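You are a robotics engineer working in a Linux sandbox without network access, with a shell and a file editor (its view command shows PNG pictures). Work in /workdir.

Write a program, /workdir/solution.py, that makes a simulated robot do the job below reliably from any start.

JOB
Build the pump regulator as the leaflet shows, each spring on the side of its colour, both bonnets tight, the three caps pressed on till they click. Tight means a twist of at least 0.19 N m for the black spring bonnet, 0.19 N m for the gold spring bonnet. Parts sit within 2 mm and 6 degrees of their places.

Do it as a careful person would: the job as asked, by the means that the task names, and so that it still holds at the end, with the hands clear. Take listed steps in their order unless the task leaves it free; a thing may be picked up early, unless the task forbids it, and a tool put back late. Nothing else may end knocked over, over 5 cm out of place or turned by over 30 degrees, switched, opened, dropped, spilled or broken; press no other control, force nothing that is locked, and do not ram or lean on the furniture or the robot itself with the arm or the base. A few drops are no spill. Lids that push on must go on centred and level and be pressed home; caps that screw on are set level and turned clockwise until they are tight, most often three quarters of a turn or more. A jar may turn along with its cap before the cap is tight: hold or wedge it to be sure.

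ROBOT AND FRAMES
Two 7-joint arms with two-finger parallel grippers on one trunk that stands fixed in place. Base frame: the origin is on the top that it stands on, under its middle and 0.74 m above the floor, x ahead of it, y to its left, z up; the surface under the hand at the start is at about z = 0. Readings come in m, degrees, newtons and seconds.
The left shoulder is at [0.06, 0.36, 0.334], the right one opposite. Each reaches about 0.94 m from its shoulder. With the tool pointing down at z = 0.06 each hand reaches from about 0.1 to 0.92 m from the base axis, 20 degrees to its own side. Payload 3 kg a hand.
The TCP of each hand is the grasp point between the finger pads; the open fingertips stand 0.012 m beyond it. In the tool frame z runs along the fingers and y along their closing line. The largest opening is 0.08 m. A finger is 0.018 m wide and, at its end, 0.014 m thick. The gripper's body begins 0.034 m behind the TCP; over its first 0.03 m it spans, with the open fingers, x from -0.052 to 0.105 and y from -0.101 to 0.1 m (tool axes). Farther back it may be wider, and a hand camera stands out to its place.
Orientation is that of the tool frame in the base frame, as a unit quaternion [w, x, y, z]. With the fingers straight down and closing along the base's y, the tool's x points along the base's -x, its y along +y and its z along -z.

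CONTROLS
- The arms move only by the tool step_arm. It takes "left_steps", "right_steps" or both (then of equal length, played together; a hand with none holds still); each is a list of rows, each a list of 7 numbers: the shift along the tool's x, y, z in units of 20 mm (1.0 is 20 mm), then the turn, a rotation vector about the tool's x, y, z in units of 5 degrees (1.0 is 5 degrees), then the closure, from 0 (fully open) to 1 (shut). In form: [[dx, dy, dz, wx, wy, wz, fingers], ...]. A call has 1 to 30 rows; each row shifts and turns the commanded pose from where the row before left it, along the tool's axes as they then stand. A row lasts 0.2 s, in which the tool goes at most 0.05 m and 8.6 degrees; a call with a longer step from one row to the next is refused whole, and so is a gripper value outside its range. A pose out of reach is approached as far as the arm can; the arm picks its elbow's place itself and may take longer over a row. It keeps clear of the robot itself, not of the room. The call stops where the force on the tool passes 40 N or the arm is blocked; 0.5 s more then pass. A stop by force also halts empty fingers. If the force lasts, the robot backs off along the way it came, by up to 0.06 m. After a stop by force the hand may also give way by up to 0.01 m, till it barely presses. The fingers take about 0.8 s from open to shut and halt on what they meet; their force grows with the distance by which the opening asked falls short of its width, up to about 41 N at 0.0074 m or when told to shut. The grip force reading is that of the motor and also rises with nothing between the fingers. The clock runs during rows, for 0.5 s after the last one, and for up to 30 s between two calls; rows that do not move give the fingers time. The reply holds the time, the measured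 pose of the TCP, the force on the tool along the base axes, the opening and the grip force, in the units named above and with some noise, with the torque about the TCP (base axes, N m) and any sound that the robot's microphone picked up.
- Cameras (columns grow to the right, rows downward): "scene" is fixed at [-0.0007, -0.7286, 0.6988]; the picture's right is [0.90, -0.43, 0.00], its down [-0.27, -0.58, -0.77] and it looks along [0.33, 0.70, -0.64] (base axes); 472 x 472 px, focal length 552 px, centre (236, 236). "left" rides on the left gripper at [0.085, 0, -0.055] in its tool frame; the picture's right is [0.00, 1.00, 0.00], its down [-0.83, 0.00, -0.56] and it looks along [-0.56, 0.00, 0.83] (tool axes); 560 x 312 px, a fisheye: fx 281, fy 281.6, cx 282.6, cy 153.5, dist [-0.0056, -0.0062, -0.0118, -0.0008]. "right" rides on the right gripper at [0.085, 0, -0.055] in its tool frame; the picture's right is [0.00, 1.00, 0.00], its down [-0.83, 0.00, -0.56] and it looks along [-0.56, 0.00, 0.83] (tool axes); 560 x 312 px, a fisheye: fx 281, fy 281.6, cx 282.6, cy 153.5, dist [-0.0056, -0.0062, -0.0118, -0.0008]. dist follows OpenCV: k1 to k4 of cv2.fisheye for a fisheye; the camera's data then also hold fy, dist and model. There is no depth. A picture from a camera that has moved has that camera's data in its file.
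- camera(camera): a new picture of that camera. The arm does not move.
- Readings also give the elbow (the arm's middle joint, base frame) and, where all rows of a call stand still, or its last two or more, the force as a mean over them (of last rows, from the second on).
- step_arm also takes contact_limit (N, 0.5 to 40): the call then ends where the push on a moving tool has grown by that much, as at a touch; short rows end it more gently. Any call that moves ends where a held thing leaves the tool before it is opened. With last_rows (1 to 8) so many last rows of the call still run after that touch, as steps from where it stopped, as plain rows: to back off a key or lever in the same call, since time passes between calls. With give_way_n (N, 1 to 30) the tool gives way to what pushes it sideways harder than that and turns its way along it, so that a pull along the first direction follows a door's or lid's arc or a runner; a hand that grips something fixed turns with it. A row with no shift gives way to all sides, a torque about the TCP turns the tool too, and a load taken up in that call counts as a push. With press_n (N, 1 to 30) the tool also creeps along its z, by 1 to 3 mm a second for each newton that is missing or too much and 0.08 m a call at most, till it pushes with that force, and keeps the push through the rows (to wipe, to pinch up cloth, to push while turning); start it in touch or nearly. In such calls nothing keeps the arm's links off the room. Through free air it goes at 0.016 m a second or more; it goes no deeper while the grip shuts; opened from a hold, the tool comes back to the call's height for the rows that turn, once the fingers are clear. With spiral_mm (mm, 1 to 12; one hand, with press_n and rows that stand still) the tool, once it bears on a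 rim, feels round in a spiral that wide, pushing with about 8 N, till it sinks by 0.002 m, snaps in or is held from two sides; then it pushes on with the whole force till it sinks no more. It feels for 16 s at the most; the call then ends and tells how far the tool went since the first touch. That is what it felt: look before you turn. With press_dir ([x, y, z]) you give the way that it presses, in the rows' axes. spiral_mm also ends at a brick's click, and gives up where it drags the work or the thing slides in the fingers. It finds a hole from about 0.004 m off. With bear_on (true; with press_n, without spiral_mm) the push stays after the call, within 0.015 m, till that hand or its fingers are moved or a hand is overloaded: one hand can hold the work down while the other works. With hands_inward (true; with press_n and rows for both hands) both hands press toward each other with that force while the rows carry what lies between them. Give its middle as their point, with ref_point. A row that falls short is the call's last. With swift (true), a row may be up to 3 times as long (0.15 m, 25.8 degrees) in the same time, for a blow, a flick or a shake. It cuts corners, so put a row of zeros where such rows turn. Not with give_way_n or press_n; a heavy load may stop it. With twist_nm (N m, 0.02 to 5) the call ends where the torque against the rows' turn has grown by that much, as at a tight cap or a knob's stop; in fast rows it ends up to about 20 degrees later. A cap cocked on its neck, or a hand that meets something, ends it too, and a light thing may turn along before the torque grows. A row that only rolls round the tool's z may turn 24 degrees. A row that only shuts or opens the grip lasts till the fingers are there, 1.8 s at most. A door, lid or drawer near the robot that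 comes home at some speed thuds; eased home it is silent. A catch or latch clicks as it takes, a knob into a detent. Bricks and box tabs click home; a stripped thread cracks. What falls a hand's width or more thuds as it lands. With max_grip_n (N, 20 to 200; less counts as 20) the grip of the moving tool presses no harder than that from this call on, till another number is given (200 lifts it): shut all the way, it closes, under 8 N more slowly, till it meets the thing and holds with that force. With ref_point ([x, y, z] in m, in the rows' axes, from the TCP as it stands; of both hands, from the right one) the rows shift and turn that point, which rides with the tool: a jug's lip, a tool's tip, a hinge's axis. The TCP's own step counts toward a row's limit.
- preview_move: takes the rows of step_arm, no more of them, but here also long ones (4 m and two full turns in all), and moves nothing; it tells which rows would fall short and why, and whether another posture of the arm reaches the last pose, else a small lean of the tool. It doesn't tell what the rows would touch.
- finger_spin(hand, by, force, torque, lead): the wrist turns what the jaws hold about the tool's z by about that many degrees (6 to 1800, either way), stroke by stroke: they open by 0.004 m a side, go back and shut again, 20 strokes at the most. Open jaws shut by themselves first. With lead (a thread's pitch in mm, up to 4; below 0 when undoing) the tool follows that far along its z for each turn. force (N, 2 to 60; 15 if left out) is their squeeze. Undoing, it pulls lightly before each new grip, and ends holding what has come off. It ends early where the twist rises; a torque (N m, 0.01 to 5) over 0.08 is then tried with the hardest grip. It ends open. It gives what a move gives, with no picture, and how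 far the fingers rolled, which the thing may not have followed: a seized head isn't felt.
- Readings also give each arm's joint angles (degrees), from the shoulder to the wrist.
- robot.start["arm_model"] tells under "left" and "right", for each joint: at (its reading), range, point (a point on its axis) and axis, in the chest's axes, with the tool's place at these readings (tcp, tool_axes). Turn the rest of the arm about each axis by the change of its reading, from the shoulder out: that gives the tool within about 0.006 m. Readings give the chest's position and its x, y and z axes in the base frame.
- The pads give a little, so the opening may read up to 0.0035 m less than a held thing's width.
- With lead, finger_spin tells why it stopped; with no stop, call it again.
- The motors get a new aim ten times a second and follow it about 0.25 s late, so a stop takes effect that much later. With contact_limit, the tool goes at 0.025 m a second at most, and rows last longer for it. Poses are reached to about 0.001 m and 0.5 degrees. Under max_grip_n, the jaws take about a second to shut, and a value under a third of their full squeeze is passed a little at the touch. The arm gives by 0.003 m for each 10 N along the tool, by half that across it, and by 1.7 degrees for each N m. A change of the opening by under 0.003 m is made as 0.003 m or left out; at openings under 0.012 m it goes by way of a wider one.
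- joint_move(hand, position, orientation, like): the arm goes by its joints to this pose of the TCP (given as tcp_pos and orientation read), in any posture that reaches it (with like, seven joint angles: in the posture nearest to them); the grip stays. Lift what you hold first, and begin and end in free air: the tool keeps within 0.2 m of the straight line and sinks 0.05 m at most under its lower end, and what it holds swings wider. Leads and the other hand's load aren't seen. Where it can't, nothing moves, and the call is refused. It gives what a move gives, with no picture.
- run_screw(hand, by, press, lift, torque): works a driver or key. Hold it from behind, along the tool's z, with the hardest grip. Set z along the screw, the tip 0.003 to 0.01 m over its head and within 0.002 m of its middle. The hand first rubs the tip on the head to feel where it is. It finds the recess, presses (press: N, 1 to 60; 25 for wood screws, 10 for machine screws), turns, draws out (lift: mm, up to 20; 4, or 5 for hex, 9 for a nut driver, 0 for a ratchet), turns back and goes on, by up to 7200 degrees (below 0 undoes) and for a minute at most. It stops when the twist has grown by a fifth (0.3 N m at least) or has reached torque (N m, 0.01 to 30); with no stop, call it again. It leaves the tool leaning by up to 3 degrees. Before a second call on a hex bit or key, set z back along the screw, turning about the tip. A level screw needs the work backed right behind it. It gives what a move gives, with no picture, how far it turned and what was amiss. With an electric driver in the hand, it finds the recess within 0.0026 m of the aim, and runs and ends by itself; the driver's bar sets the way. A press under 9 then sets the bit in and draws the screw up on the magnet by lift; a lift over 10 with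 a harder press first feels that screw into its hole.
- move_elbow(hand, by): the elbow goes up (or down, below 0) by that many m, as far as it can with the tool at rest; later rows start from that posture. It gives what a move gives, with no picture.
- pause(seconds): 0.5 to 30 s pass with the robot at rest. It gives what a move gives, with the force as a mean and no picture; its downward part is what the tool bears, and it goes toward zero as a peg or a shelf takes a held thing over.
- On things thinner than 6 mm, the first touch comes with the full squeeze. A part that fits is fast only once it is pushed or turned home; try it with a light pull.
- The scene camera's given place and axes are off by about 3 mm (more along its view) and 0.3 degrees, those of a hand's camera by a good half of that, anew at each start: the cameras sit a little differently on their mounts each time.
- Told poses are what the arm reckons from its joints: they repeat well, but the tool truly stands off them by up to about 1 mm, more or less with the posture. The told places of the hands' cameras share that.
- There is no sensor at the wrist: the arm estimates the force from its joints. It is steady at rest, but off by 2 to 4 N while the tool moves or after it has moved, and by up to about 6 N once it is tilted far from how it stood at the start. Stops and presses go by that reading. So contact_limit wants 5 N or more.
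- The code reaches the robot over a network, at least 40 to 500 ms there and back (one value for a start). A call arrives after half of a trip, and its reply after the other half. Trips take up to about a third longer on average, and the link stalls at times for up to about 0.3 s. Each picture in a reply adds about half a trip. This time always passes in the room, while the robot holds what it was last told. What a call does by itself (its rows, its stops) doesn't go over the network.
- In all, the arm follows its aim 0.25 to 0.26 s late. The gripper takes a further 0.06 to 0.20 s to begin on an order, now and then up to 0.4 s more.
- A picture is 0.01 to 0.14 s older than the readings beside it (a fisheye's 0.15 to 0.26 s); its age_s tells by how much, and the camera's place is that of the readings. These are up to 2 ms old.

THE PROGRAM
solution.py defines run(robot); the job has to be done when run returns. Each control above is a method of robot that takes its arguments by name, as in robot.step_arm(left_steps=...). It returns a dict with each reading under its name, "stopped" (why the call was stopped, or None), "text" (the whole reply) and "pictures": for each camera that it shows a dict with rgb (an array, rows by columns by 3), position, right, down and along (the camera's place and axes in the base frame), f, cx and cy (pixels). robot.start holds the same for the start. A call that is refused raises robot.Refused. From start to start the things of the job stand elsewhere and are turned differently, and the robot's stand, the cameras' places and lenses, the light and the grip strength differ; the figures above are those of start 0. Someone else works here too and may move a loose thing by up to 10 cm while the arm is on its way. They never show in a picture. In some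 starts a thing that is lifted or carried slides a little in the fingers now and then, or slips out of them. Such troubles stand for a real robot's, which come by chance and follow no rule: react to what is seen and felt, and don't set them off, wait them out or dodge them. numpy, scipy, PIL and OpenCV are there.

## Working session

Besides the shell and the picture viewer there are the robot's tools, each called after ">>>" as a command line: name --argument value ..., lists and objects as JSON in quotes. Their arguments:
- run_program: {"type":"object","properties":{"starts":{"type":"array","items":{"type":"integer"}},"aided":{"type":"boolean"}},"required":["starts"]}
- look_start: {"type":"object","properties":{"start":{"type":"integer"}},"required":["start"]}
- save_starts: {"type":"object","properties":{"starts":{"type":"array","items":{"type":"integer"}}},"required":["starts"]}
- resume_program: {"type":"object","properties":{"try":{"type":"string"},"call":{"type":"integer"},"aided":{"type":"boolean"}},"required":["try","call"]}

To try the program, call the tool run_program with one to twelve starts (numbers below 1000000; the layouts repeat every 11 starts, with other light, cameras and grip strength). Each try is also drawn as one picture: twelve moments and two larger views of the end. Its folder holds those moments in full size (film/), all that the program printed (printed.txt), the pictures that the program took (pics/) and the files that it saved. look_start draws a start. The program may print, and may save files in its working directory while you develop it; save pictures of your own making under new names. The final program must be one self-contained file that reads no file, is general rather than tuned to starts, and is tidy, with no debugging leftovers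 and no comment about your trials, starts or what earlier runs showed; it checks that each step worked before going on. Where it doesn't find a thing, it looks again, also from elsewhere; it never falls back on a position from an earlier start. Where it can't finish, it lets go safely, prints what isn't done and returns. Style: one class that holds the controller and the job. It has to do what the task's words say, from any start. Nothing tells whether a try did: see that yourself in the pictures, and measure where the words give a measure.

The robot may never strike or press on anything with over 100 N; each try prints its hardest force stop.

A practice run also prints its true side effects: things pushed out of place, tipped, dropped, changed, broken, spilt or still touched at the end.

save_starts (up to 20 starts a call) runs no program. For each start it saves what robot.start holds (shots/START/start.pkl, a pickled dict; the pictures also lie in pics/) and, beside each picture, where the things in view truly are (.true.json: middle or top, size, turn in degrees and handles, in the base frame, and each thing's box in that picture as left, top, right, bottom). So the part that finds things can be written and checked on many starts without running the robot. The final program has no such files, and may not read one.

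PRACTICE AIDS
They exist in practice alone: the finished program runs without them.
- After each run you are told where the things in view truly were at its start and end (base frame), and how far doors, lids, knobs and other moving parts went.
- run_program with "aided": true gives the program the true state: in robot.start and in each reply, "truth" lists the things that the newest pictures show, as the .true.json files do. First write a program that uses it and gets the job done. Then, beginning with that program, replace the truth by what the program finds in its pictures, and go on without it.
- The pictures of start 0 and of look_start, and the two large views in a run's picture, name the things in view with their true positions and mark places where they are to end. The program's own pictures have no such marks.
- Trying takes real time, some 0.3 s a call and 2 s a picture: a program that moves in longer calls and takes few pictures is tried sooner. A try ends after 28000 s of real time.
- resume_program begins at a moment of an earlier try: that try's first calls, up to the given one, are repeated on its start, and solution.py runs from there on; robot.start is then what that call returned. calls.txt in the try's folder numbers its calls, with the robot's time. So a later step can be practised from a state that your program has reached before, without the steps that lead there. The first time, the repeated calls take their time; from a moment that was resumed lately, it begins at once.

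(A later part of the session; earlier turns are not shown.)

```bash
cd /workdir; python3 -c "
import pickle,numpy as np
np.set_printoptions(precision=3,suppress=True)
for s in range(11):
    d=pickle.load(open(f'shots/{s}/start.pkl','rb'))
    p=d['pictures']['scene']
    print(s,d['left_tcp_pos'],d['left_orientation'],d['right_tcp_pos'],d['right_orientation'],d['chest position'],p['position'],p['along'],p['f'],p['rgb'].shape, d['pictures']['left']['f'],d['pictures']['left']['rgb'].shape,d['pictures']['right']['f'])
    print('    ',d['left_joint angles'],d['right_joint angles'], d['arm_model']['left']['point'][0], d['arm_model']['right']['point'][0])
"
python3 -c "
import cv2,numpy as np
ims=[np.vstack([cv2.imread(f'/workdir/shots/{s}/pics/000_{c}.png') for c in ['left','right']]) for s in range(1,7)]
cv2.imwrite('/tmp/a.png',np.vstack([np.hstack(ims[i*3:i*3+3]) for i in range(2)]))
"
```

```text
0 [0.6469, 0.1504, 0.3637] [0.0, 0.0, 1.0, 0.0] [0.4223, -0.3444, 0.3401] [0.0, 0.0, 1.0, 0.0] [-0.0001, 0.0, 0.334] [-0.001 -0.729  0.699] [ 0.332  0.696 -0.637] 551.7 (472, 472, 3) 281.0 (312, 560, 3) 281.0
     [14.1, 12.1, 6.0, 98.2, -1.4, 69.9, 20.5] [2.4, -33.7, 0.1, 149.9, 0.0, 63.8, 2.4] [0.06, 0.36, 0.0] [0.06, -0.36, 0.0]
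1 [0.5258, 0.0079, 0.3237] [0.0, 0.0, 1.0, 0.0] [0.4884, -0.4985, 0.359] [0.0, 0.001, 1.0, 0.0] [0.0, -0.0001, 0.3339] [-0.03   0.002  1.149] [ 0.221  0.015 -0.975] 508.7 (472, 472, 3) 281.0 (312, 560, 3) 281.0
     [33.4, 6.6, 3.9, 111.4, -0.5, 62.0, 37.5] [-18.4, -18.0, 0.5, 134.0, 0.2, 64.0, -18.0] [0.06, 0.36, 0.0] [0.06, -0.36, 0.0]
2 [0.4312, 0.4429, 0.3352] [0.0, 0.0, 1.0, 0.0] [0.5614, -0.0817, 0.3239] [0.0, 0.0, 1.0, 0.0] [0.0001, -0.0001, 0.3341] [-0.134 -0.417  0.821] [ 0.424  0.616 -0.664] 644.6 (472, 472, 3) 281.0 (312, 560, 3) 281.0
     [-12.2, -29.8, -0.4, 147.8, -0.2, 62.1, -12.5] [24.3, 4.8, 4.9, 113.8, -0.5, 61.4, 29.4] [0.06, 0.36, 0.0] [0.06, -0.36, 0.0]
3 [0.4801, 0.0676, 0.3637] [0.0, 0.0, 1.0, 0.0] [0.5062, -0.3549, 0.3389] [0.0, 0.0, 1.0, 0.0] [0.0001, -0.0001, 0.3339] [-0.063  0.02   1.073] [ 0.327 -0.049 -0.944] 496.4 (472, 472, 3) 281.0 (312, 560, 3) 281.0
     [13.0, -8.0, 20.9, 122.4, 3.1, 65.0, 32.4] [0.6, -17.7, 0.0, 136.7, 0.0, 61.0, 0.6] [0.06, 0.36, 0.0] [0.06, -0.36, 0.0]
4 [0.4914, 0.4387, 0.363] [0.001, 0.001, 1.0, 0.0] [0.4849, -0.0134, 0.3292] [0.0, -0.001, 1.0, 0.0] [0.0, -0.0001, 0.334] [-0.138 -0.298  0.882] [ 0.47   0.468 -0.749] 514.3 (472, 472, 3) 281.0 (312, 560, 3) 281.0
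     [-9.6, -20.3, -0.7, 135.6, -0.3, 64.7, -10.2] [33.9, 0.3, 5.3, 118.6, -0.1, 61.1, 39.2] [0.06, 0.36, 0.0] [0.06, -0.36, 0.0]
5 [0.5834, -0.0372, 0.3271] [0.0, 0.0, 1.0, 0.0] [0.3952, -0.4577, 0.3784] [0.0, 0.0, 1.0, 0.0] [-0.0, 0.0001, 0.3339] [-0.013 -0.224  1.132] [ 0.223  0.155 -0.962] 533.0 (472, 472, 3) 281.0 (312, 560, 3) 281.0
     [33.3, 19.5, 4.5, 93.0, -1.6, 67.6, 38.2] [-13.4, -37.8, -2.4, 147.0, -1.6, 70.8, -14.8] [0.06, 0.36, 0.0] [0.06, -0.36, 0.0]
6 [0.4985, 0.299, 0.3785] [0.0, 0.0, 1.0, 0.0] [0.6098, -0.2324, 0.332] [-0.001, -0.001, 1.0, -0.001] [-0.0001, -0.0, 0.3339] [-0.138 -0.324  0.897] [ 0.5    0.413 -0.761] 541.0 (472, 472, 3) 281.0 (312, 560, 3) 281.0
     [3.5, -20.2, 4.0, 133.0, 1.5, 67.1, 6.6] [8.2, 3.0, 4.9, 114.8, -0.3, 62.4, 13.2] [0.06, 0.36, 0.0] [0.06, -0.36, 0.0]
7 [0.4678, 0.3338, 0.2901] [0.0, 0.0, 1.0, 0.0] [0.5625, -0.2139, 0.28] [0.0, 0.0, 1.0, 0.0] [-0.0001, 0.0001, 0.334] [0.015 0.132 1.106] [ 0.21  -0.062 -0.976] 567.1 (472, 472, 3) 281.0 (312, 560, 3) 281.0
     [1.6, -21.2, 2.0, 147.6, 0.9, 53.6, 3.0] [11.7, -0.7, 4.5, 127.5, 0.1, 53.2, 16.2] [0.06, 0.36, 0.0] [0.06, -0.36, 0.0]
8 [0.5701, 0.1258, 0.341] [0.0, 0.0, 1.0, 0.0] [0.4625, -0.3383, 0.2778] [0.0, 0.0, 1.0, 0.0] [0.0001, -0.0, 0.3341] [-0.148 -0.225  1.323] [ 0.329  0.143 -0.933] 648.4 (472, 472, 3) 281.0 (312, 560, 3) 281.0
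     [19.3, 2.0, 5.4, 114.8, -0.2, 63.3, 24.8] [0.5, -21.2, 2.6, 149.5, 1.2, 51.6, 2.2] [0.06, 0.36, 0.0] [0.06, -0.36, 0.0]
9 [0.5548, -0.0749, 0.2949] [0.0, 0.0, 1.0, 0.0] [0.3614, -0.3735, 0.3246] [-0.001, 0.0, 1.0, -0.002] [0.0001, -0.0, 0.3339] [ 0.015 -0.074  1.084] [ 0.16  -0.016 -0.987] 487.3 (472, 472, 3) 281.0 (312, 560, 3) 281.0
     [38.4, 21.0, 3.3, 95.5, -1.4, 63.5, 42.2] [-0.8, -46.1, -1.6, 160.1, -1.4, 66.1, -1.3] [0.06, 0.36, 0.0] [0.06, -0.36, 0.0]
10 [0.514, 0.4246, 0.2931] [0.0, 0.0, 1.0, 0.0] [0.5853, -0.0236, 0.3216] [0.0, 0.001, 1.0, 0.001] [-0.0002, 0.0001, 0.3338] [-0.233 -0.427  0.821] [ 0.499  0.594 -0.631] 648.4 (472, 472, 3) 281.0 (312, 560, 3) 281.0
     [-8.8, -12.5, 0.6, 138.7, 0.2, 53.8, -8.3] [27.9, 13.6, 5.2, 102.3, -1.3, 64.1, 33.6] [0.06, 0.36, 0.0] [0.06, -0.36, 0.0]
```

View /tmp/a.png

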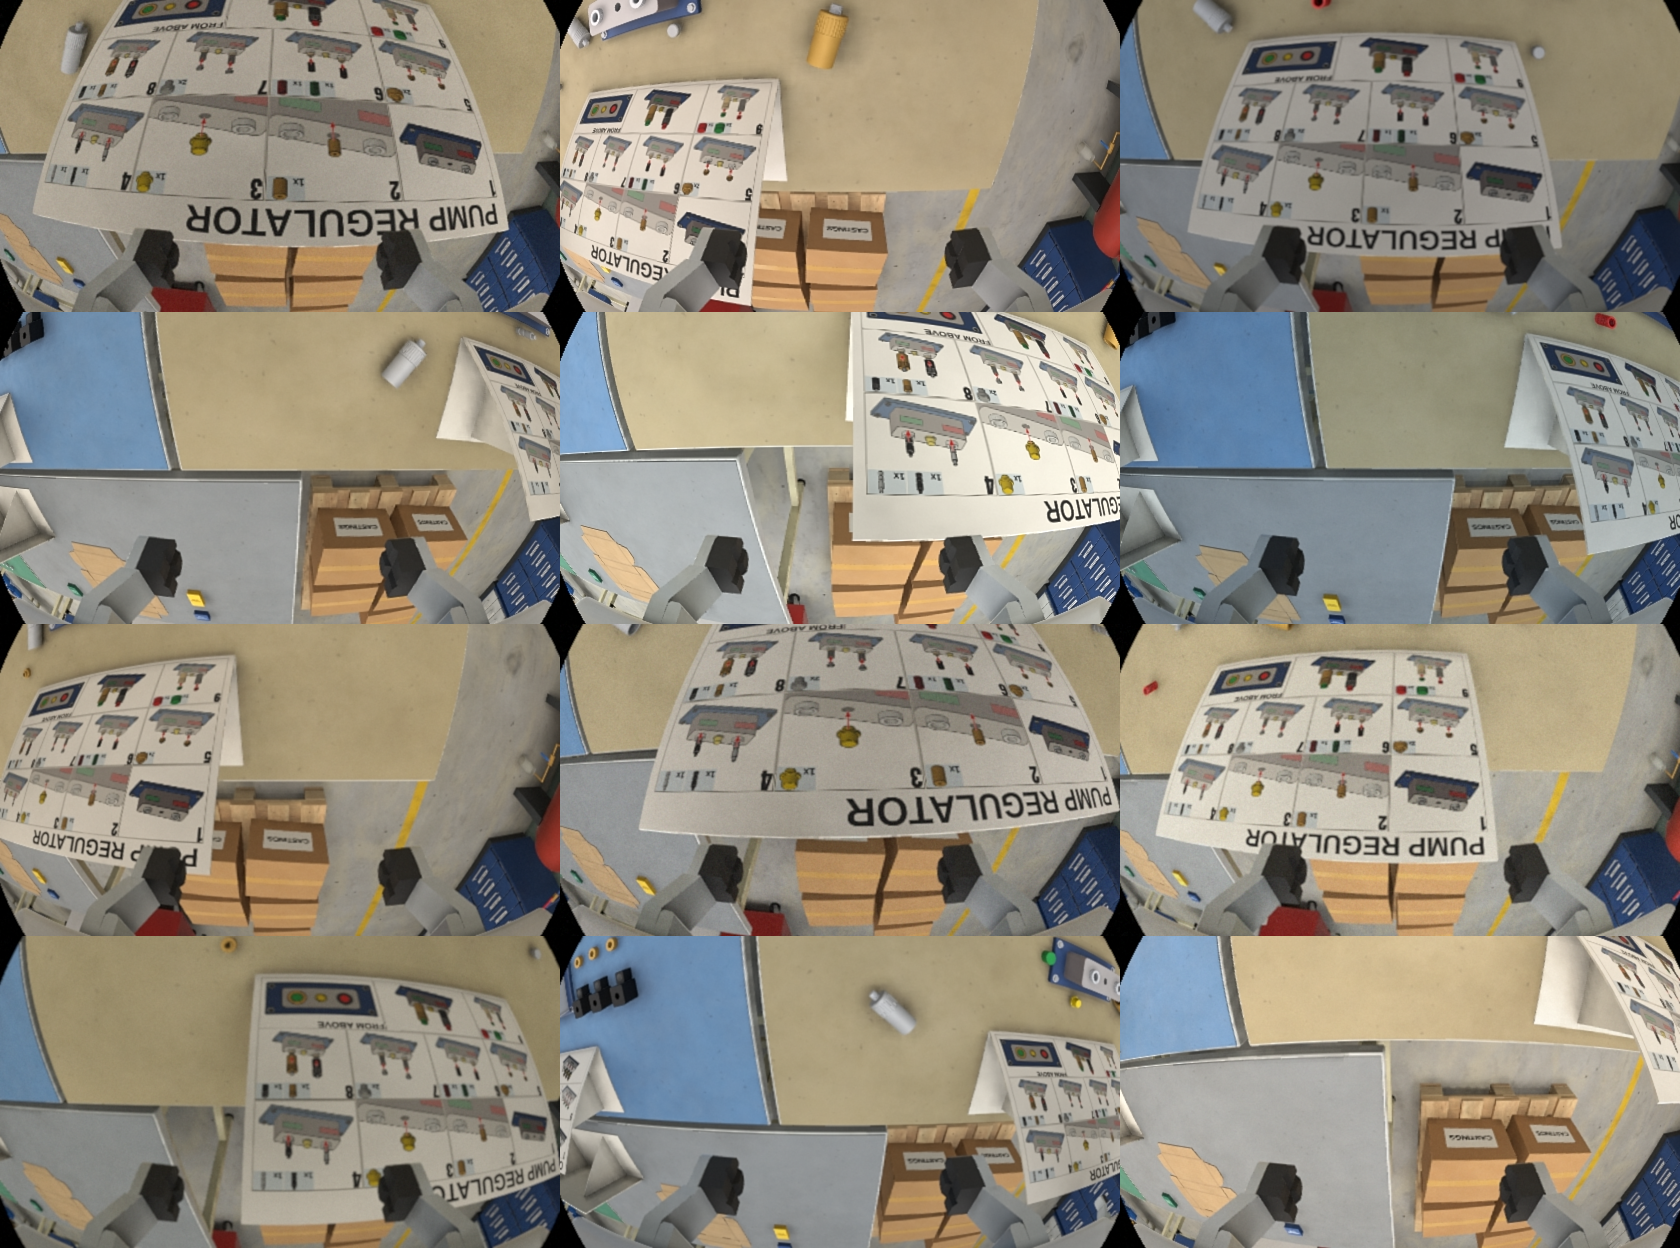

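```bash
mkdir -p /workdir/dev; cd /workdir; cat > dev/base.py <<'EOF'
import time
import numpy as np
from scipy.spatial.transform import Rotation as Rot
np.set_printoptions(precision=4, suppress=True)
DOWN = np.diag([-1.0, 1.0, -1.0])
def rz(d): return Rot.from_euler('z', d, degrees=True).as_matrix()
def ry(d): return Rot.from_euler('y', d, degrees=True).as_matrix()
def rx(d): return Rot.from_euler('x', d, degrees=True).as_matrix()
class B:
    def __init__(s, robot):
        s.r = robot; s.last = robot.start
        s.g = {h: float(np.clip(1 - s.last[h+'_grip_width']/0.08, 0, 1)) for h in ('left', 'right')}
    def pose(s, h):
        q = s.last[h+'_orientation']
        return np.array(s.last[h+'_tcp_pos']), Rot.from_quat([q[1], q[2], q[3], q[0]]).as_matrix()
    def rows(s, h, p1, R1, step=0.04, turn=8.0, g=None):
        p0, R0 = s.pose(h)
        w = Rot.from_matrix(R0.T @ R1).as_rotvec()
        n = max(1, int(np.ceil(max(np.linalg.norm(p1-p0)/step, np.degrees(np.linalg.norm(w))/turn))))
        out = []
        for i in range(n):
            R = R0 @ Rot.from_rotvec(w*i/n).as_matrix()
            out.append(list(R.T @ (p1-p0)/n/0.02) + list(np.degrees(w)/n/5) + [s.g[h] if g is None else g])
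        return [[float(v) for v in r] for r in out]
    def go(s, h, p1, R1=None, step=0.04, turn=8.0, g=None, **kw):
        if R1 is None: R1 = s.pose(h)[1]
        if g is not None: s.g[h] = g
        rows = s.rows(h, np.array(p1, float), R1, step, turn)
        for i in range(0, len(rows), 30):
            t = time.time()
            s.last = s.r.step_arm(**{h+'_steps': rows[i:i+30]}, **kw)
        p, R = s.pose(h)
        print('go', h, np.array(p1), 'err', (p-p1)*1000, round(np.degrees(Rot.from_matrix(R.T@R1).magnitude()), 2), 'F', s.last[h+'_contact_force'], 'w', s.last[h+'_grip_width'], s.last['stopped'], list(s.last.get('pictures', {})), 't', s.last['t'])
        return s.last
EOF
cat dev/base.py > solution.py; cat >> solution.py <<'EOF'
def run(robot):
    b = B(robot)
    print(robot.start['truth'])
    print([a for a in dir(robot) if not a.startswith('_')])
    b.go('left', [0.40, 0.0, 0.36], DOWN)
    print(b.last['text'])
    print(b.last.keys())
    R = ry(-20) @ DOWN
    # leaflet: bottom edge x=.478 z=0, slope up
    for y in (0.11, 0.01, -0.09, -0.19):
        for (x, z) in ((0.63, 0.21), (0.575, 0.135), (0.515, 0.05)):
            tgt = np.array([x, y, z])
            along = R @ np.array([-0.563, 0, 0.826])
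            cam = tgt - 0.17*along
            b.go('left', cam - R @ np.array([0.085, 0, -0.055]), R)
            r = robot.camera(camera='left')
    print(r['text'], r.keys())
EOF
```

```text
(no output)
```

```bash
cd /workdir; sed -i "s|    b.go('left', \[0.40, 0.0, 0.36\], DOWN)|    b.go('right', [0.3, -0.6, 0.33], DOWN)\n    b.go('left', [0.40, 0.0, 0.36], DOWN)|" solution.py
```

```text
(no output)
```

>>> run_program --starts '[9]' --aided true

```text
start 9: the program ran to its end; ended at 29 s after 26 calls; force stops 0; side effects: none; picture: runs/003_start9/film.png
truly, at the start (base frame, m): pressure spool middle [0.173, -0.227, 0.033], turned -76.0 degrees; spring seat middle [0.114, 0.199, 0.008], turned -68.0 degrees; red regulator spring middle [0.159, -0.062, 0.018], turned -148.0 degrees; spring guide middle [0.13, -0.151, 0.011], turned 72.0 degrees; flow spool middle [0.379, 0.071, 0.027], turned 73.0 degrees; spring seat middle [0.277, -0.261, 0.008], turned 24.0 degrees; green regulator spring middle [0.252, 0.025, 0.018], turned 27.0 degrees; spring guide middle [0.309, 0.058, 0.011], turned -119.0 degrees; damping jet middle [0.379, -0.05, 0.009], turned -115.0 degrees; black spring bonnet middle [0.452, -0.343, 0.017], turned 59.0 degrees; red tamper cap middle [0.161, 0.177, 0.009], turned 148.0 degrees; gold spring bonnet middle [0.424, 0.233, 0.019], turned 97.0 degrees; green tamper cap middle [0.113, -0.081, 0.009], turned 158.0 degrees; jet cap middle [0.421, 0.029, 0.012], turned -164.0 degrees; regulator leaflet middle [0.574, -0.039, 0.133], turned -88.0 degrees; left spool carrier middle [0.185, -0.275, 0.009], turned -76.0 degrees
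truly, at the end (base frame, m): pressure spool middle [0.173, -0.227, 0.033], turned -76.0 degrees; spring seat middle [0.114, 0.199, 0.008], turned -68.0 degrees; red regulator spring middle [0.159, -0.062, 0.018], turned -148.0 degrees; spring guide middle [0.13, -0.151, 0.011], turned 72.0 degrees; flow spool middle [0.379, 0.071, 0.027], turned 73.0 degrees; spring seat middle [0.277, -0.261, 0.008], turned 24.0 degrees; green regulator spring middle [0.252, 0.025, 0.018], turned 27.0 degrees; spring guide middle [0.309, 0.058, 0.011], turned -119.0 degrees; damping jet middle [0.379, -0.05, 0.009], turned -115.0 degrees; black spring bonnet middle [0.452, -0.343, 0.017], turned 59.0 degrees; red tamper cap middle [0.161, 0.177, 0.009], turned 148.0 degrees; gold spring bonnet middle [0.424, 0.233, 0.019], turned 97.0 degrees; green tamper cap middle [0.113, -0.081, 0.009], turned 158.0 degrees; jet cap middle [0.421, 0.029, 0.012], turned -164.0 degrees; regulator leaflet middle [0.574, -0.039, 0.133], turned -88.0 degrees; left spool carrier middle [0.185, -0.275, 0.009], turned -76.0 degrees
, -0.7, -1.0]
left_torque: [0.18, 0.09, 0.12]
left_grip_width: 0.0799
left_grasp_force: 0.0
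left_joint angles: [40.0, -10.4, 6.3, 126.2, 1.2, 64.0, 45.7]
left_elbow: [0.0721, 0.338, 0.6599]
right_tcp_pos: [0.3, -0.6006, 0.3296]
right_orientation: [-0.001, -0.001, 1.0, 0.001]
right_contact_force: [-1.8, -0.7, 0.6]
right_torque: [0.04, -0.16, 0.02]
right_grip_width: 0.0799
right_grasp_force: 0.1
right_joint angles: [-16.7, -41.8, -25.9, 153.6, -18.5, 66.5, -29.0]
right_elbow: [-0.099, -0.35, 0.619]
left joints allow a turn about the tool's z of: [260.0, -70.0]
chest position: [-0.0, -0.0, 0.3339]
chest axes: [[1.0, 0.0001, 0.0], [-0.0001, 1.0, 0.0], [0.0, 0.0, 1.0]]
dict_keys(['stopped', 'text', 't', 'left_tcp_pos', 'left_orientation', 'left_contact_force', 'left_torque', 'left_grip_width', 'left_grasp_force', 'left_joint angles', 'left_elbow', 'right_tcp_pos', 'right_orientation', 'right_contact_force', 'right_torque', 'right_grip_width', 'right_grasp_force', 'right_joint angles', 'right_elbow', "left joints allow a turn about the tool's z of", 'chest position', 'chest axes', 'truth', 'pictures'])
go left [0.5907 0.11   0.2866] err [ 0.0795 -0.3     0.7945] 0.4 F [-0.3, -0.9, -0.4] w 0.0799 None [] t 5.8
go left [0.5357 0.11   0.2116] err [ 0.1795 -0.2    -0.9055] 0.17 F [0.5, -0.1, -0.5] w 0.0799 None [] t 7.6
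go left [0.4757 0.11   0.1266] err [0.2795 0.3    0.3945] 0.17 F [1.4, 2.5, 0.2] w 0.0799 None [] t 9.5
go left [0.5907 0.01   0.2866] err [-0.0205 -1.1    -1.2055] 0.19 F [1.4, 0.5, -0.8] w 0.0799 None [] t 11.9
go left [0.5357 0.01   0.2116] err [-0.2205  0.4     0.6945] 0.22 F [2.7, 1.1, -0.7] w 0.0799 None [] t 13.8
go left [0.4757 0.01   0.1266] err [ 0.3795  0.5    -0.1055] 0.39 F [2.3, 0.4, 0.1] w 0.0799 None [] t 15.6
go left [ 0.5907 -0.09    0.2866] err [ 0.2795  0.2    -1.1055] 0.32 F [-0.4, 0.6, -2.9] w 0.0799 None [] t 18.0
go left [ 0.5357 -0.09    0.2116] err [-0.1205 -0.3     0.5945] 0.12 F [1.1, 0.5, -0.7] w 0.0799 None [] t 20.0
go left [ 0.4757 -0.09    0.1266] err [ 0.3795 -0.1    -0.5055] 0.32 F [1.2, 1.4, -1.1] w 0.0799 None [] t 21.8
go left [ 0.5907 -0.19    0.2866] err [ 0.2795 -1.      0.1945] 0.38 F [-0.7, 2.8, -1.4] w 0.0799 None [] t 24.3
go left [ 0.5357 -0.19    0.2116] err [ 0.2795  0.7    -0.7055] 0.2 F [1.6, 2.4, 1.6] w 0.0799 None [] t 26.1
go left [ 0.4757 -0.19    0.1266] err [-0.2205  0.      0.7945] 0.2 F [1.7, 0.8, -1.3] w 0.0799 None [] t 27.9
taken dict_keys(['stopped', 'text', 'taken', 'truth', 'pictures'])
```

```bash
cd /workdir; ls -R runs/003_start9 | head -60; head -c 5000 runs/003_start9/printed.txt; cat runs/003_start9/calls.txt | head; python3 -c "
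import cv2,numpy as np,glob
fs=sorted(glob.glob('runs/003_start9/pics/*left.png'))[-12:]
ims=[cv2.rotate(cv2.imread(f),cv2.ROTATE_180) for f in fs]
cv2.imwrite('/tmp/a.png',np.vstack([np.hstack([ims[j*3+i] for j in range(4)]) for i in range(3)]))
"
```

```text
runs/003_start9:
calls.txt
film
film.png
pics
printed.txt
solution.py

runs/003_start9/film:
00_0s.png
01_0s.png
02_6s.png
03_6s.png
04_12s.png
05_12s.png
06_18s.png
07_18s.png
08_24s.png
09_24s.png
10_29s.png
11_29s.png

runs/003_start9/pics:
000_left.json
000_left.png
000_right.json
000_right.png
000_scene.json
000_scene.png
005_left.json
005_left.png
007_left.json
007_left.png
009_left.json
009_left.png
012_left.json
012_left.png
014_left.json
014_left.png
016_left.json
016_left.png
019_left.json
019_left.png
021_left.json
021_left.png
023_left.json
023_left.png
026_left.json
026_left.png
028_left.json
028_left.png
030_left.json
030_left.png
[{'name': 'pressure spool', 'centre': [0.173, -0.227, 0.033], 'size': [0.012, 0.012, 0.053], 'yaw': -76.0, 'tilt': 0, 'foot_top_z': [0.006, 0.059]}, {'name': 'spring seat', 'centre': [0.114, 0.199, 0.008], 'size': [0.021, 0.021, 0.015], 'yaw': -68.0, 'tilt': 0, 'foot_top_z': [0.0, 0.015]}, {'name': 'red regulator spring', 'centre': [0.159, -0.062, 0.018], 'size': [0.02, 0.02, 0.036], 'yaw': -148.0, 'tilt': 0, 'foot_top_z': [0.0, 0.036]}, {'name': 'spring guide', 'centre': [0.13, -0.151, 0.011], 'size': [0.021, 0.021, 0.021], 'yaw': 72.0, 'tilt': 0, 'foot_top_z': [0.0, 0.021]}, {'name': 'flow spool', 'centre': [0.379, 0.071, 0.027], 'size': [0.015, 0.015, 0.053], 'yaw': 73.0, 'tilt': 0, 'foot_top_z': [0.0, 0.053]}, {'name': 'spring seat', 'centre': [0.277, -0.261, 0.008], 'size': [0.021, 0.021, 0.015], 'yaw': 24.0, 'tilt': 0, 'foot_top_z': [0.0, 0.015]}, {'name': 'green regulator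 spring', 'centre': [0.252, 0.025, 0.018], 'size': [0.02, 0.02, 0.036], 'yaw': 27.0, 'tilt': 0, 'foot_top_z': [0.0, 0.036]}, {'name': 'spring guide', 'centre': [0.309, 0.058, 0.011], 'size': [0.021, 0.021, 0.021], 'yaw': -119.0, 'tilt': 0, 'foot_top_z': [0.0, 0.021]}, {'name': 'damping jet', 'centre': [0.379, -0.05, 0.009], 'size': [0.013, 0.013, 0.018], 'yaw': -115.0, 'tilt': 0, 'foot_top_z': [0.0, 0.018]}, {'name': 'black spring bonnet', 'centre': [0.452, -0.343, 0.017], 'size': [0.035, 0.035, 0.084], 'yaw': 59.0, 'tilt': 89, 'foot_top_z': [-0.001, 0.036]}, {'name': 'red tamper cap', 'centre': [0.161, 0.177, 0.009], 'size': [0.021, 0.021, 0.018], 'yaw': 148.0, 'tilt': 0, 'foot_top_z': [0.0, 0.018]}, {'name': 'gold spring bonnet', 'centre': [0.424, 0.233, 0.019], 'size': [0.039, 0.039, 0.084], 'yaw': 97.0, 'tilt': 89, 'foot_top_z': [-0.001, 0.04]}, {'name': 'green tamper cap', 'centre': [0.113, -0.081, 0.009], 'size': [0.025, 0.025, 0.018], 'yaw': 158.0, 'tilt': 0, 'foot_top_z': [0.0, 0.018]}, {'name': 'jet cap', 'centre': [0.421, 0.029, 0.012], 'size': [0.024, 0.024, 0.023], 'yaw': -164.0, 'tilt': 0, 'foot_top_z': [0.0, 0.023]}, {'name': 'regulator leaflet', 'centre': [0.574, -0.039, 0.133], 'size': [0.42, 0.193, 0.265], 'yaw': -88.0, 'tilt': 0, 'foot_top_z': [0.0, 0.265]}, {'name': 'left spool carrier', 'centre': [0.185, -0.275, 0.009], 'size': [0.15, 0.04, 0.018], 'yaw': -76.0, 'tilt': 0, 'foot_top_z': [0.0, 0.018]}]
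['Refused', 'start']
go right [ 0.3  -0.6   0.33] err [ 0.1 -0.8 -0.2] 0.2 F [-0.6, 0.0, -0.1] w 0.0799 None [] t 1.9
go left [0.4  0.   0.36] err [-0.3  1.  -0.8] 0.16 F [2.1, -0.7, -1.0] w 0.0799 None [] t 3.8
t: 3.8
left_tcp_pos: [0.3997, 0.001, 0.3592]
left_orientation: [0.001, 0.0, 1.0, -0.001]
left_contact_force: [2.1, -0.7, -1.0]
left_torque: [0.18, 0.09, 0.12]
left_grip_width: 0.0799
left_grasp_force: 0.0
left_joint angles: [40.0, -10.4, 6.3, 126.2, 1.2, 64.0, 45.7]
left_elbow: [0.0721, 0.338, 0.6599]
right_tcp_pos: [0.3, -0.6006, 0.3296]
right_orientation: [-0.001, -0.001, 1.0, 0.001]
right_contact_force: [-1.8, -0.7, 0.6]
right_torque: [0.04, -0.16, 0.02]
right_grip_width: 0.0799
right_grasp_force: 0.1
right_joint angles: [-16.7, -41.8, -25.9, 153.6, -18.5, 66.5, -29.0]
right_elbow: [-0.099, -0.35, 0.619]
left joints allow a turn about the tool's z of: [260.0, -70.0]
chest position: [-0.0, -0.0, 0.3339]
chest axes: [[1.0, 0.0001, 0.0], [-0.0001, 1.0, 0.0], [0.0, 0.0, 1.0]]
dict_keys(['stopped', 'text', 't', 'left_tcp_pos', 'left_orientation', 'left_contact_force', 'left_torque', 'left_grip_width', 'left_grasp_force', 'left_joint angles', 'left_elbow', 'right_tcp_pos', 'right_orientation', 'right_contact_force', 'right_torque', 'right_grip_width', 'right_grasp_force', 'right_joint angles', 'right_elbow', "left joints allow a turn about the tool's z of", 'chest position', 'chest axes', 'truth', 'pictures'])
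go left [0.5907 0.11   0.2866] err [ 0.0795 -0.3     0.7945] 0.4 F [-0.3, -0.9, -0.4] w 0.0799 None [] t 5.8
go left [0.5357 0.11   0.2116] err [ 0.1795 -0.2    -0.9055] 0.17 F [0.5, -0.1, -0.5] w 0.0799 None [] t 7.6
go left [0.4757 0.11   0.1266] err [0.2795 0.3    0.3945] 0.17 F [1.4, 2.5, 0.2] w 0.0799 None [] t 9.5
go left [0.5907 0.01   0.2866] err [-0.0205 -1.1    -1.2055] 0.19 F [1.4, 0.5, -0.8] w 0.0799 None [] t 11.9
go left [0.5357 0.01   0.2116] err [-0.2205  0.4     0.6945] 0.22 F [2.7, 1.1, -0.7] w 0.0799 None [] t 13.8
go left [0.4757 0.01   0.1266] err [ 0.3795  0.5    -0.1055] 0.39 F [2.3, 0.4, 0.1] w 0.0799 None [] t 15.6
go left [ 0.5907 -0.09    0.2866] err [ 0.2795  0.2    -1.1055] 0.32 F [-0.4, 0.6, -2.9] w 0.0799 None [] t 18.0
go left [ 0.5357 -0.09    0.2116] err [-0.1205 -0.3     0.5945] 0.12 F [1.1, 0.5, -0.7] w 0.0799 None [] t 20.0
go left [ 0.4757 -0.09    0.1266] err [ 0.3795 -0.1    -0.5055] 0.32 F [1.2, 1.4, -1.1] w 0.0799 None [] t 21.8
go left [ 0.5907 -0.19    0.2866] err [ 0.2795 -1.      0.1945] 0.38 F [-0.7, 2.8, -1.4] w 0.0799 None [] t 24.3
go left [ 0.5357 -0.19    0.2116] err [ 0.2795  0.7    -0.7055] 0.2 F [1.6, 2.4, 1.6] w 0.0799 None [] t 26.1
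go left [ 0.4757 1 1.9 s step_arm
2 3.8 s step_arm
3 5.8 s step_arm
4 6.1 s camera
5 7.6 s step_arm
6 7.9 s camera
7 9.5 s step_arm
8 9.8 s camera
9 11.9 s step_arm
10 12.2 s camera
```

View /tmp/a.png

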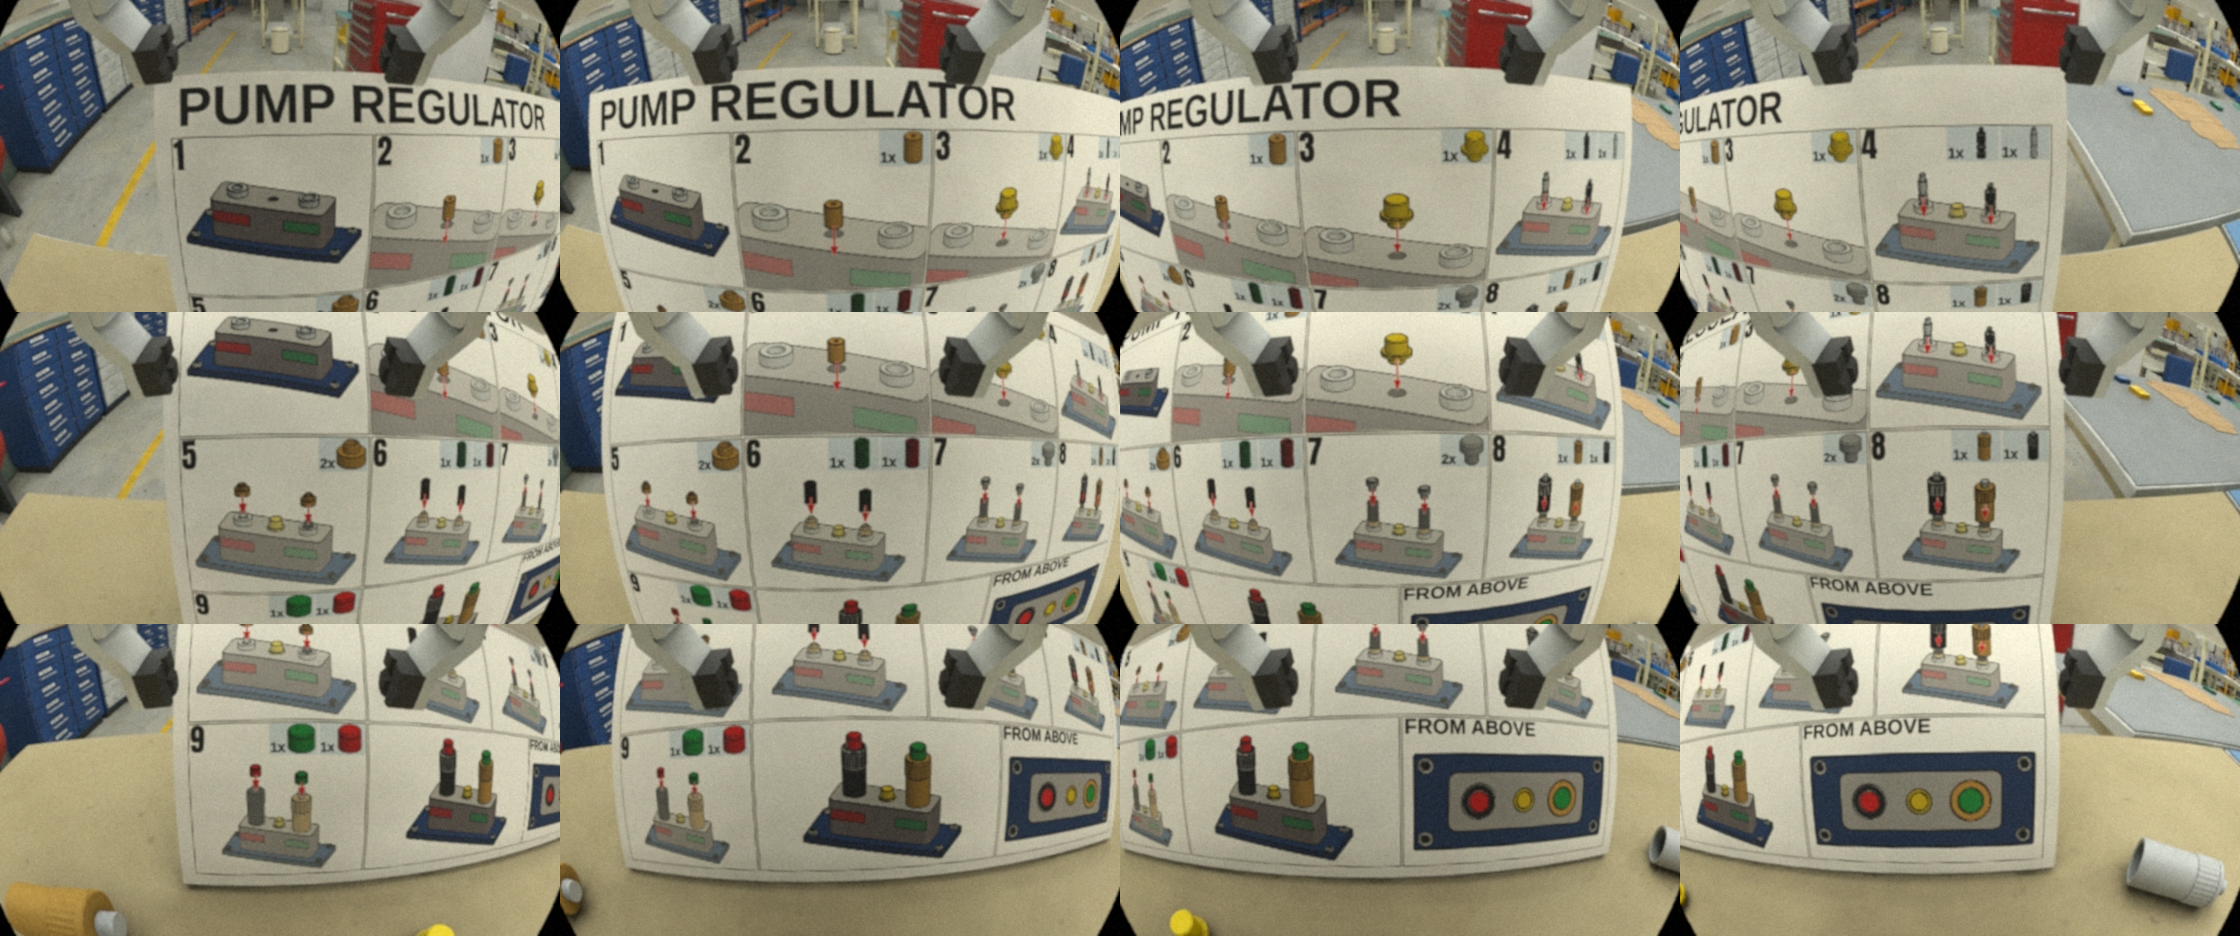

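```bash
cd /workdir; cat dev/base.py > solution.py; cat >> solution.py <<'EOF'
import json
def run(robot):
    b = B(robot)
    T = robot.start['truth']
    b.go('right', [0.3, -0.6, 0.33], DOWN)
    b.go('left', [0.40, 0.0, 0.36], DOWN)
    def view(h, tgt, yaw, tilt, dist):
        R = rz(yaw) @ ry(-tilt) @ DOWN
        along = R @ np.array([-0.563, 0, 0.826])
        p = np.array(tgt) - dist*along - R @ np.array([0.085, 0, -0.055])
        p0 = b.pose(h)[0]
        b.go(h, [p0[0], p0[1], max(p0[2], 0.16)])
        b.go(h, [p[0], p[1], max(p[2], 0.16)], R)
        b.go(h, p, R)
        r = robot.camera(camera=h)
        print([ (t['name'], t['centre']) for t in r['truth']])
    view('left', [0.335, -0.04, 0.05], 0, -34, 0.25)
    view('left', [0.335, -0.04, 0.05], 0, -34, 0.14)
    view('left', [0.335, -0.04, 0.05], 0, 10, 0.16)
    view('left', [0.379, 0.071, 0.027], 0, 10, 0.13)
    view('left', [0.252, 0.025, 0.027], 0, 10, 0.13)
    view('left', [0.424, 0.233, 0.02], -80, 10, 0.14)
    view('left', [0.424, 0.233, 0.02], 0, -34, 0.14)
    view('left', [0.161, 0.177, 0.01], -90, 10, 0.11)
    view('left', [0.114, 0.199, 0.01], -90, 10, 0.11)
    view('left', [0.421, 0.029, 0.012], -90, 10, 0.14)
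    b.go('left', [0.4, 0.4, 0.3], DOWN)
    view('right', [0.452, -0.343, 0.02], 59, 10, 0.14)
    view('right', [0.452, -0.343, 0.02], 0, -34, 0.14)
    view('right', [0.277, -0.261, 0.01], 0, 10, 0.11)
    view('right', [0.173, -0.227, 0.03], 90, 10, 0.13)
    view('right', [0.13, -0.151, 0.01], 90, 10, 0.11)
    view('right', [0.159, -0.062, 0.02], 90, 10, 0.11)
    robot.camera(camera='scene')
EOF
cat > dev/mont.py <<'EOF'
import cv2,numpy as np,glob,sys,os
# usage: mont.py cols scale files...
cols=int(sys.argv[1]); sc=float(sys.argv[2]); fs=sys.argv[3:]
ims=[]
for f in fs:
    im=cv2.imread(f)
    if 'scene' not in f and 'pics' in f: im=cv2.rotate(im,cv2.ROTATE_180)
    im=cv2.resize(im,None,fx=sc,fy=sc,interpolation=cv2.INTER_CUBIC)
    cv2.putText(im,os.path.basename(f)[:-4],(4,16),0,0.55,(255,0,255),2)
    ims.append(im)
H=max(i.shape[0] for i in ims); W=max(i.shape[1] for i in ims)
rows=(len(ims)+cols-1)//cols
out=np.zeros((rows*H,cols*W,3),np.uint8)
for k,im in enumerate(ims):
    out[k//cols*H:k//cols*H+im.shape[0],k%cols*W:k%cols*W+im.shape[1]]=im
cv2.imwrite('/tmp/a.png',out)
EOF
```

```text
(no output)
```

>>> run_program --starts '[9]' --aided true

```text
start 9: the program ran to its end; ended at 85 s after 68 calls; force stops 0; side effects: none; picture: runs/004_start9/film.png
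truly, at the start (base frame, m): pressure spool middle [0.173, -0.227, 0.033], turned -76.0 degrees; spring seat middle [0.114, 0.199, 0.008], turned -68.0 degrees; red regulator spring middle [0.159, -0.062, 0.018], turned -148.0 degrees; spring guide middle [0.13, -0.151, 0.011], turned 72.0 degrees; flow spool middle [0.379, 0.071, 0.027], turned 73.0 degrees; spring seat middle [0.277, -0.261, 0.008], turned 24.0 degrees; green regulator spring middle [0.252, 0.025, 0.018], turned 27.0 degrees; spring guide middle [0.309, 0.058, 0.011], turned -119.0 degrees; damping jet middle [0.379, -0.05, 0.009], turned -115.0 degrees; black spring bonnet middle [0.452, -0.343, 0.017], turned 59.0 degrees; red tamper cap middle [0.161, 0.177, 0.009], turned 148.0 degrees; gold spring bonnet middle [0.424, 0.233, 0.019], turned 97.0 degrees; green tamper cap middle [0.113, -0.081, 0.009], turned 158.0 degrees; jet cap middle [0.421, 0.029, 0.012], turned -164.0 degrees; regulator leaflet middle [0.574, -0.039, 0.133], turned -88.0 degrees; left spool carrier middle [0.185, -0.275, 0.009], turned -76.0 degrees
truly, at the end (base frame, m): pressure spool middle [0.173, -0.227, 0.033], turned -76.0 degrees; red regulator spring middle [0.159, -0.062, 0.018], turned -148.0 degrees; spring guide middle [0.13, -0.151, 0.011], turned 72.0 degrees; flow spool middle [0.379, 0.071, 0.027], turned 73.0 degrees; spring seat middle [0.277, -0.261, 0.008], turned 24.0 degrees; green regulator spring middle [0.252, 0.025, 0.018], turned 27.0 degrees; spring guide middle [0.309, 0.058, 0.011], turned -119.0 degrees; damping jet middle [0.379, -0.05, 0.009], turned -115.0 degrees; black spring bonnet middle [0.452, -0.343, 0.017], turned 59.0 degrees; gold spring bonnet middle [0.424, 0.233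, 0.019], turned 97.0 degrees; green tamper cap middle [0.113, -0.081, 0.009], turned 158.0 degrees; jet cap middle [0.421, 0.029, 0.012], turned -164.0 degrees; left spool carrier middle [0.185, -0.275, 0.009], turned -76.0 degrees; regulator leaflet middle [0.574, -0.039, 0.133], turned -88.0 degrees; right spool carrier middle [0.23, 0.17, 0.009], turned -90.0 degrees
 0.018]), ('spring guide', [0.309, 0.058, 0.011]), ('damping jet', [0.379, -0.05, 0.009]), ('black spring bonnet', [0.452, -0.343, 0.017]), ('red tamper cap', [0.161, 0.177, 0.009]), ('gold spring bonnet', [0.424, 0.233, 0.019]), ('green tamper cap', [0.113, -0.081, 0.009]), ('jet cap', [0.421, 0.029, 0.012]), ('left spool carrier', [0.185, -0.275, 0.009]), ('regulator leaflet', [0.574, -0.039, 0.133])]
go right [ 0.3287 -0.2764  0.16  ] err [0.1 0.1 0.5] 0.0 F [0.0, -0.7, 1.3] w 0.0799 None [] t 78.2
go right [ 0.13   -0.1345  0.16  ] err [ 198.7    -141.8925    0.3   ] 90.18 F [0.1, -0.8, 1.5] w 0.0799 None [] t 79.2
go right [ 0.13   -0.1345  0.0493] err [ 198.8    -141.8925  111.0787] 90.18 F [-0.1, -0.7, 1.3] w 0.0799 None [] t 80.2
[('pressure spool', [0.173, -0.227, 0.033]), ('spring seat', [0.114, 0.199, 0.008]), ('red regulator spring', [0.159, -0.062, 0.018]), ('spring guide', [0.13, -0.151, 0.011]), ('flow spool', [0.379, 0.071, 0.027]), ('spring seat', [0.277, -0.261, 0.008]), ('green regulator spring', [0.252, 0.025, 0.018]), ('spring guide', [0.309, 0.058, 0.011]), ('damping jet', [0.379, -0.05, 0.009]), ('black spring bonnet', [0.452, -0.343, 0.017]), ('red tamper cap', [0.161, 0.177, 0.009]), ('gold spring bonnet', [0.424, 0.233, 0.019]), ('green tamper cap', [0.113, -0.081, 0.009]), ('jet cap', [0.421, 0.029, 0.012]), ('left spool carrier', [0.185, -0.275, 0.009]), ('regulator leaflet',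 [0.574, -0.039, 0.133])]
go right [ 0.3288 -0.2764  0.1604] err [-0.1  0.   0. ] 0.0 F [0.1, -0.7, 1.3] w 0.0799 None [] t 81.6
go right [ 0.159  -0.0455  0.16  ] err [ 169.7    -230.8925    0.4   ] 90.18 F [0.0, -0.7, 1.2] w 0.0799 None [] t 82.6
go right [ 0.159  -0.0455  0.0593] err [ 168.8    -229.8925  100.2787] 89.81 F [-0.7, -0.1, 1.1] w 0.0799 None [] t 83.6
[('pressure spool', [0.173, -0.227, 0.033]), ('spring seat', [0.114, 0.199, 0.008]), ('red regulator spring', [0.159, -0.062, 0.018]), ('spring guide', [0.13, -0.151, 0.011]), ('flow spool', [0.379, 0.071, 0.027]), ('spring seat', [0.277, -0.261, 0.008]), ('green regulator spring', [0.252, 0.025, 0.018]), ('spring guide', [0.309, 0.058, 0.011]), ('damping jet', [0.379, -0.05, 0.009]), ('black spring bonnet', [0.452, -0.343, 0.017]), ('red tamper cap', [0.161, 0.177, 0.009]), ('gold spring bonnet', [0.424, 0.233, 0.019]), ('green tamper cap', [0.113, -0.081, 0.009]), ('jet cap', [0.421, 0.029, 0.012]), ('left spool carrier', [0.185, -0.275, 0.009]), ('regulator leaflet', [0.574, -0.039, 0.133])]
```

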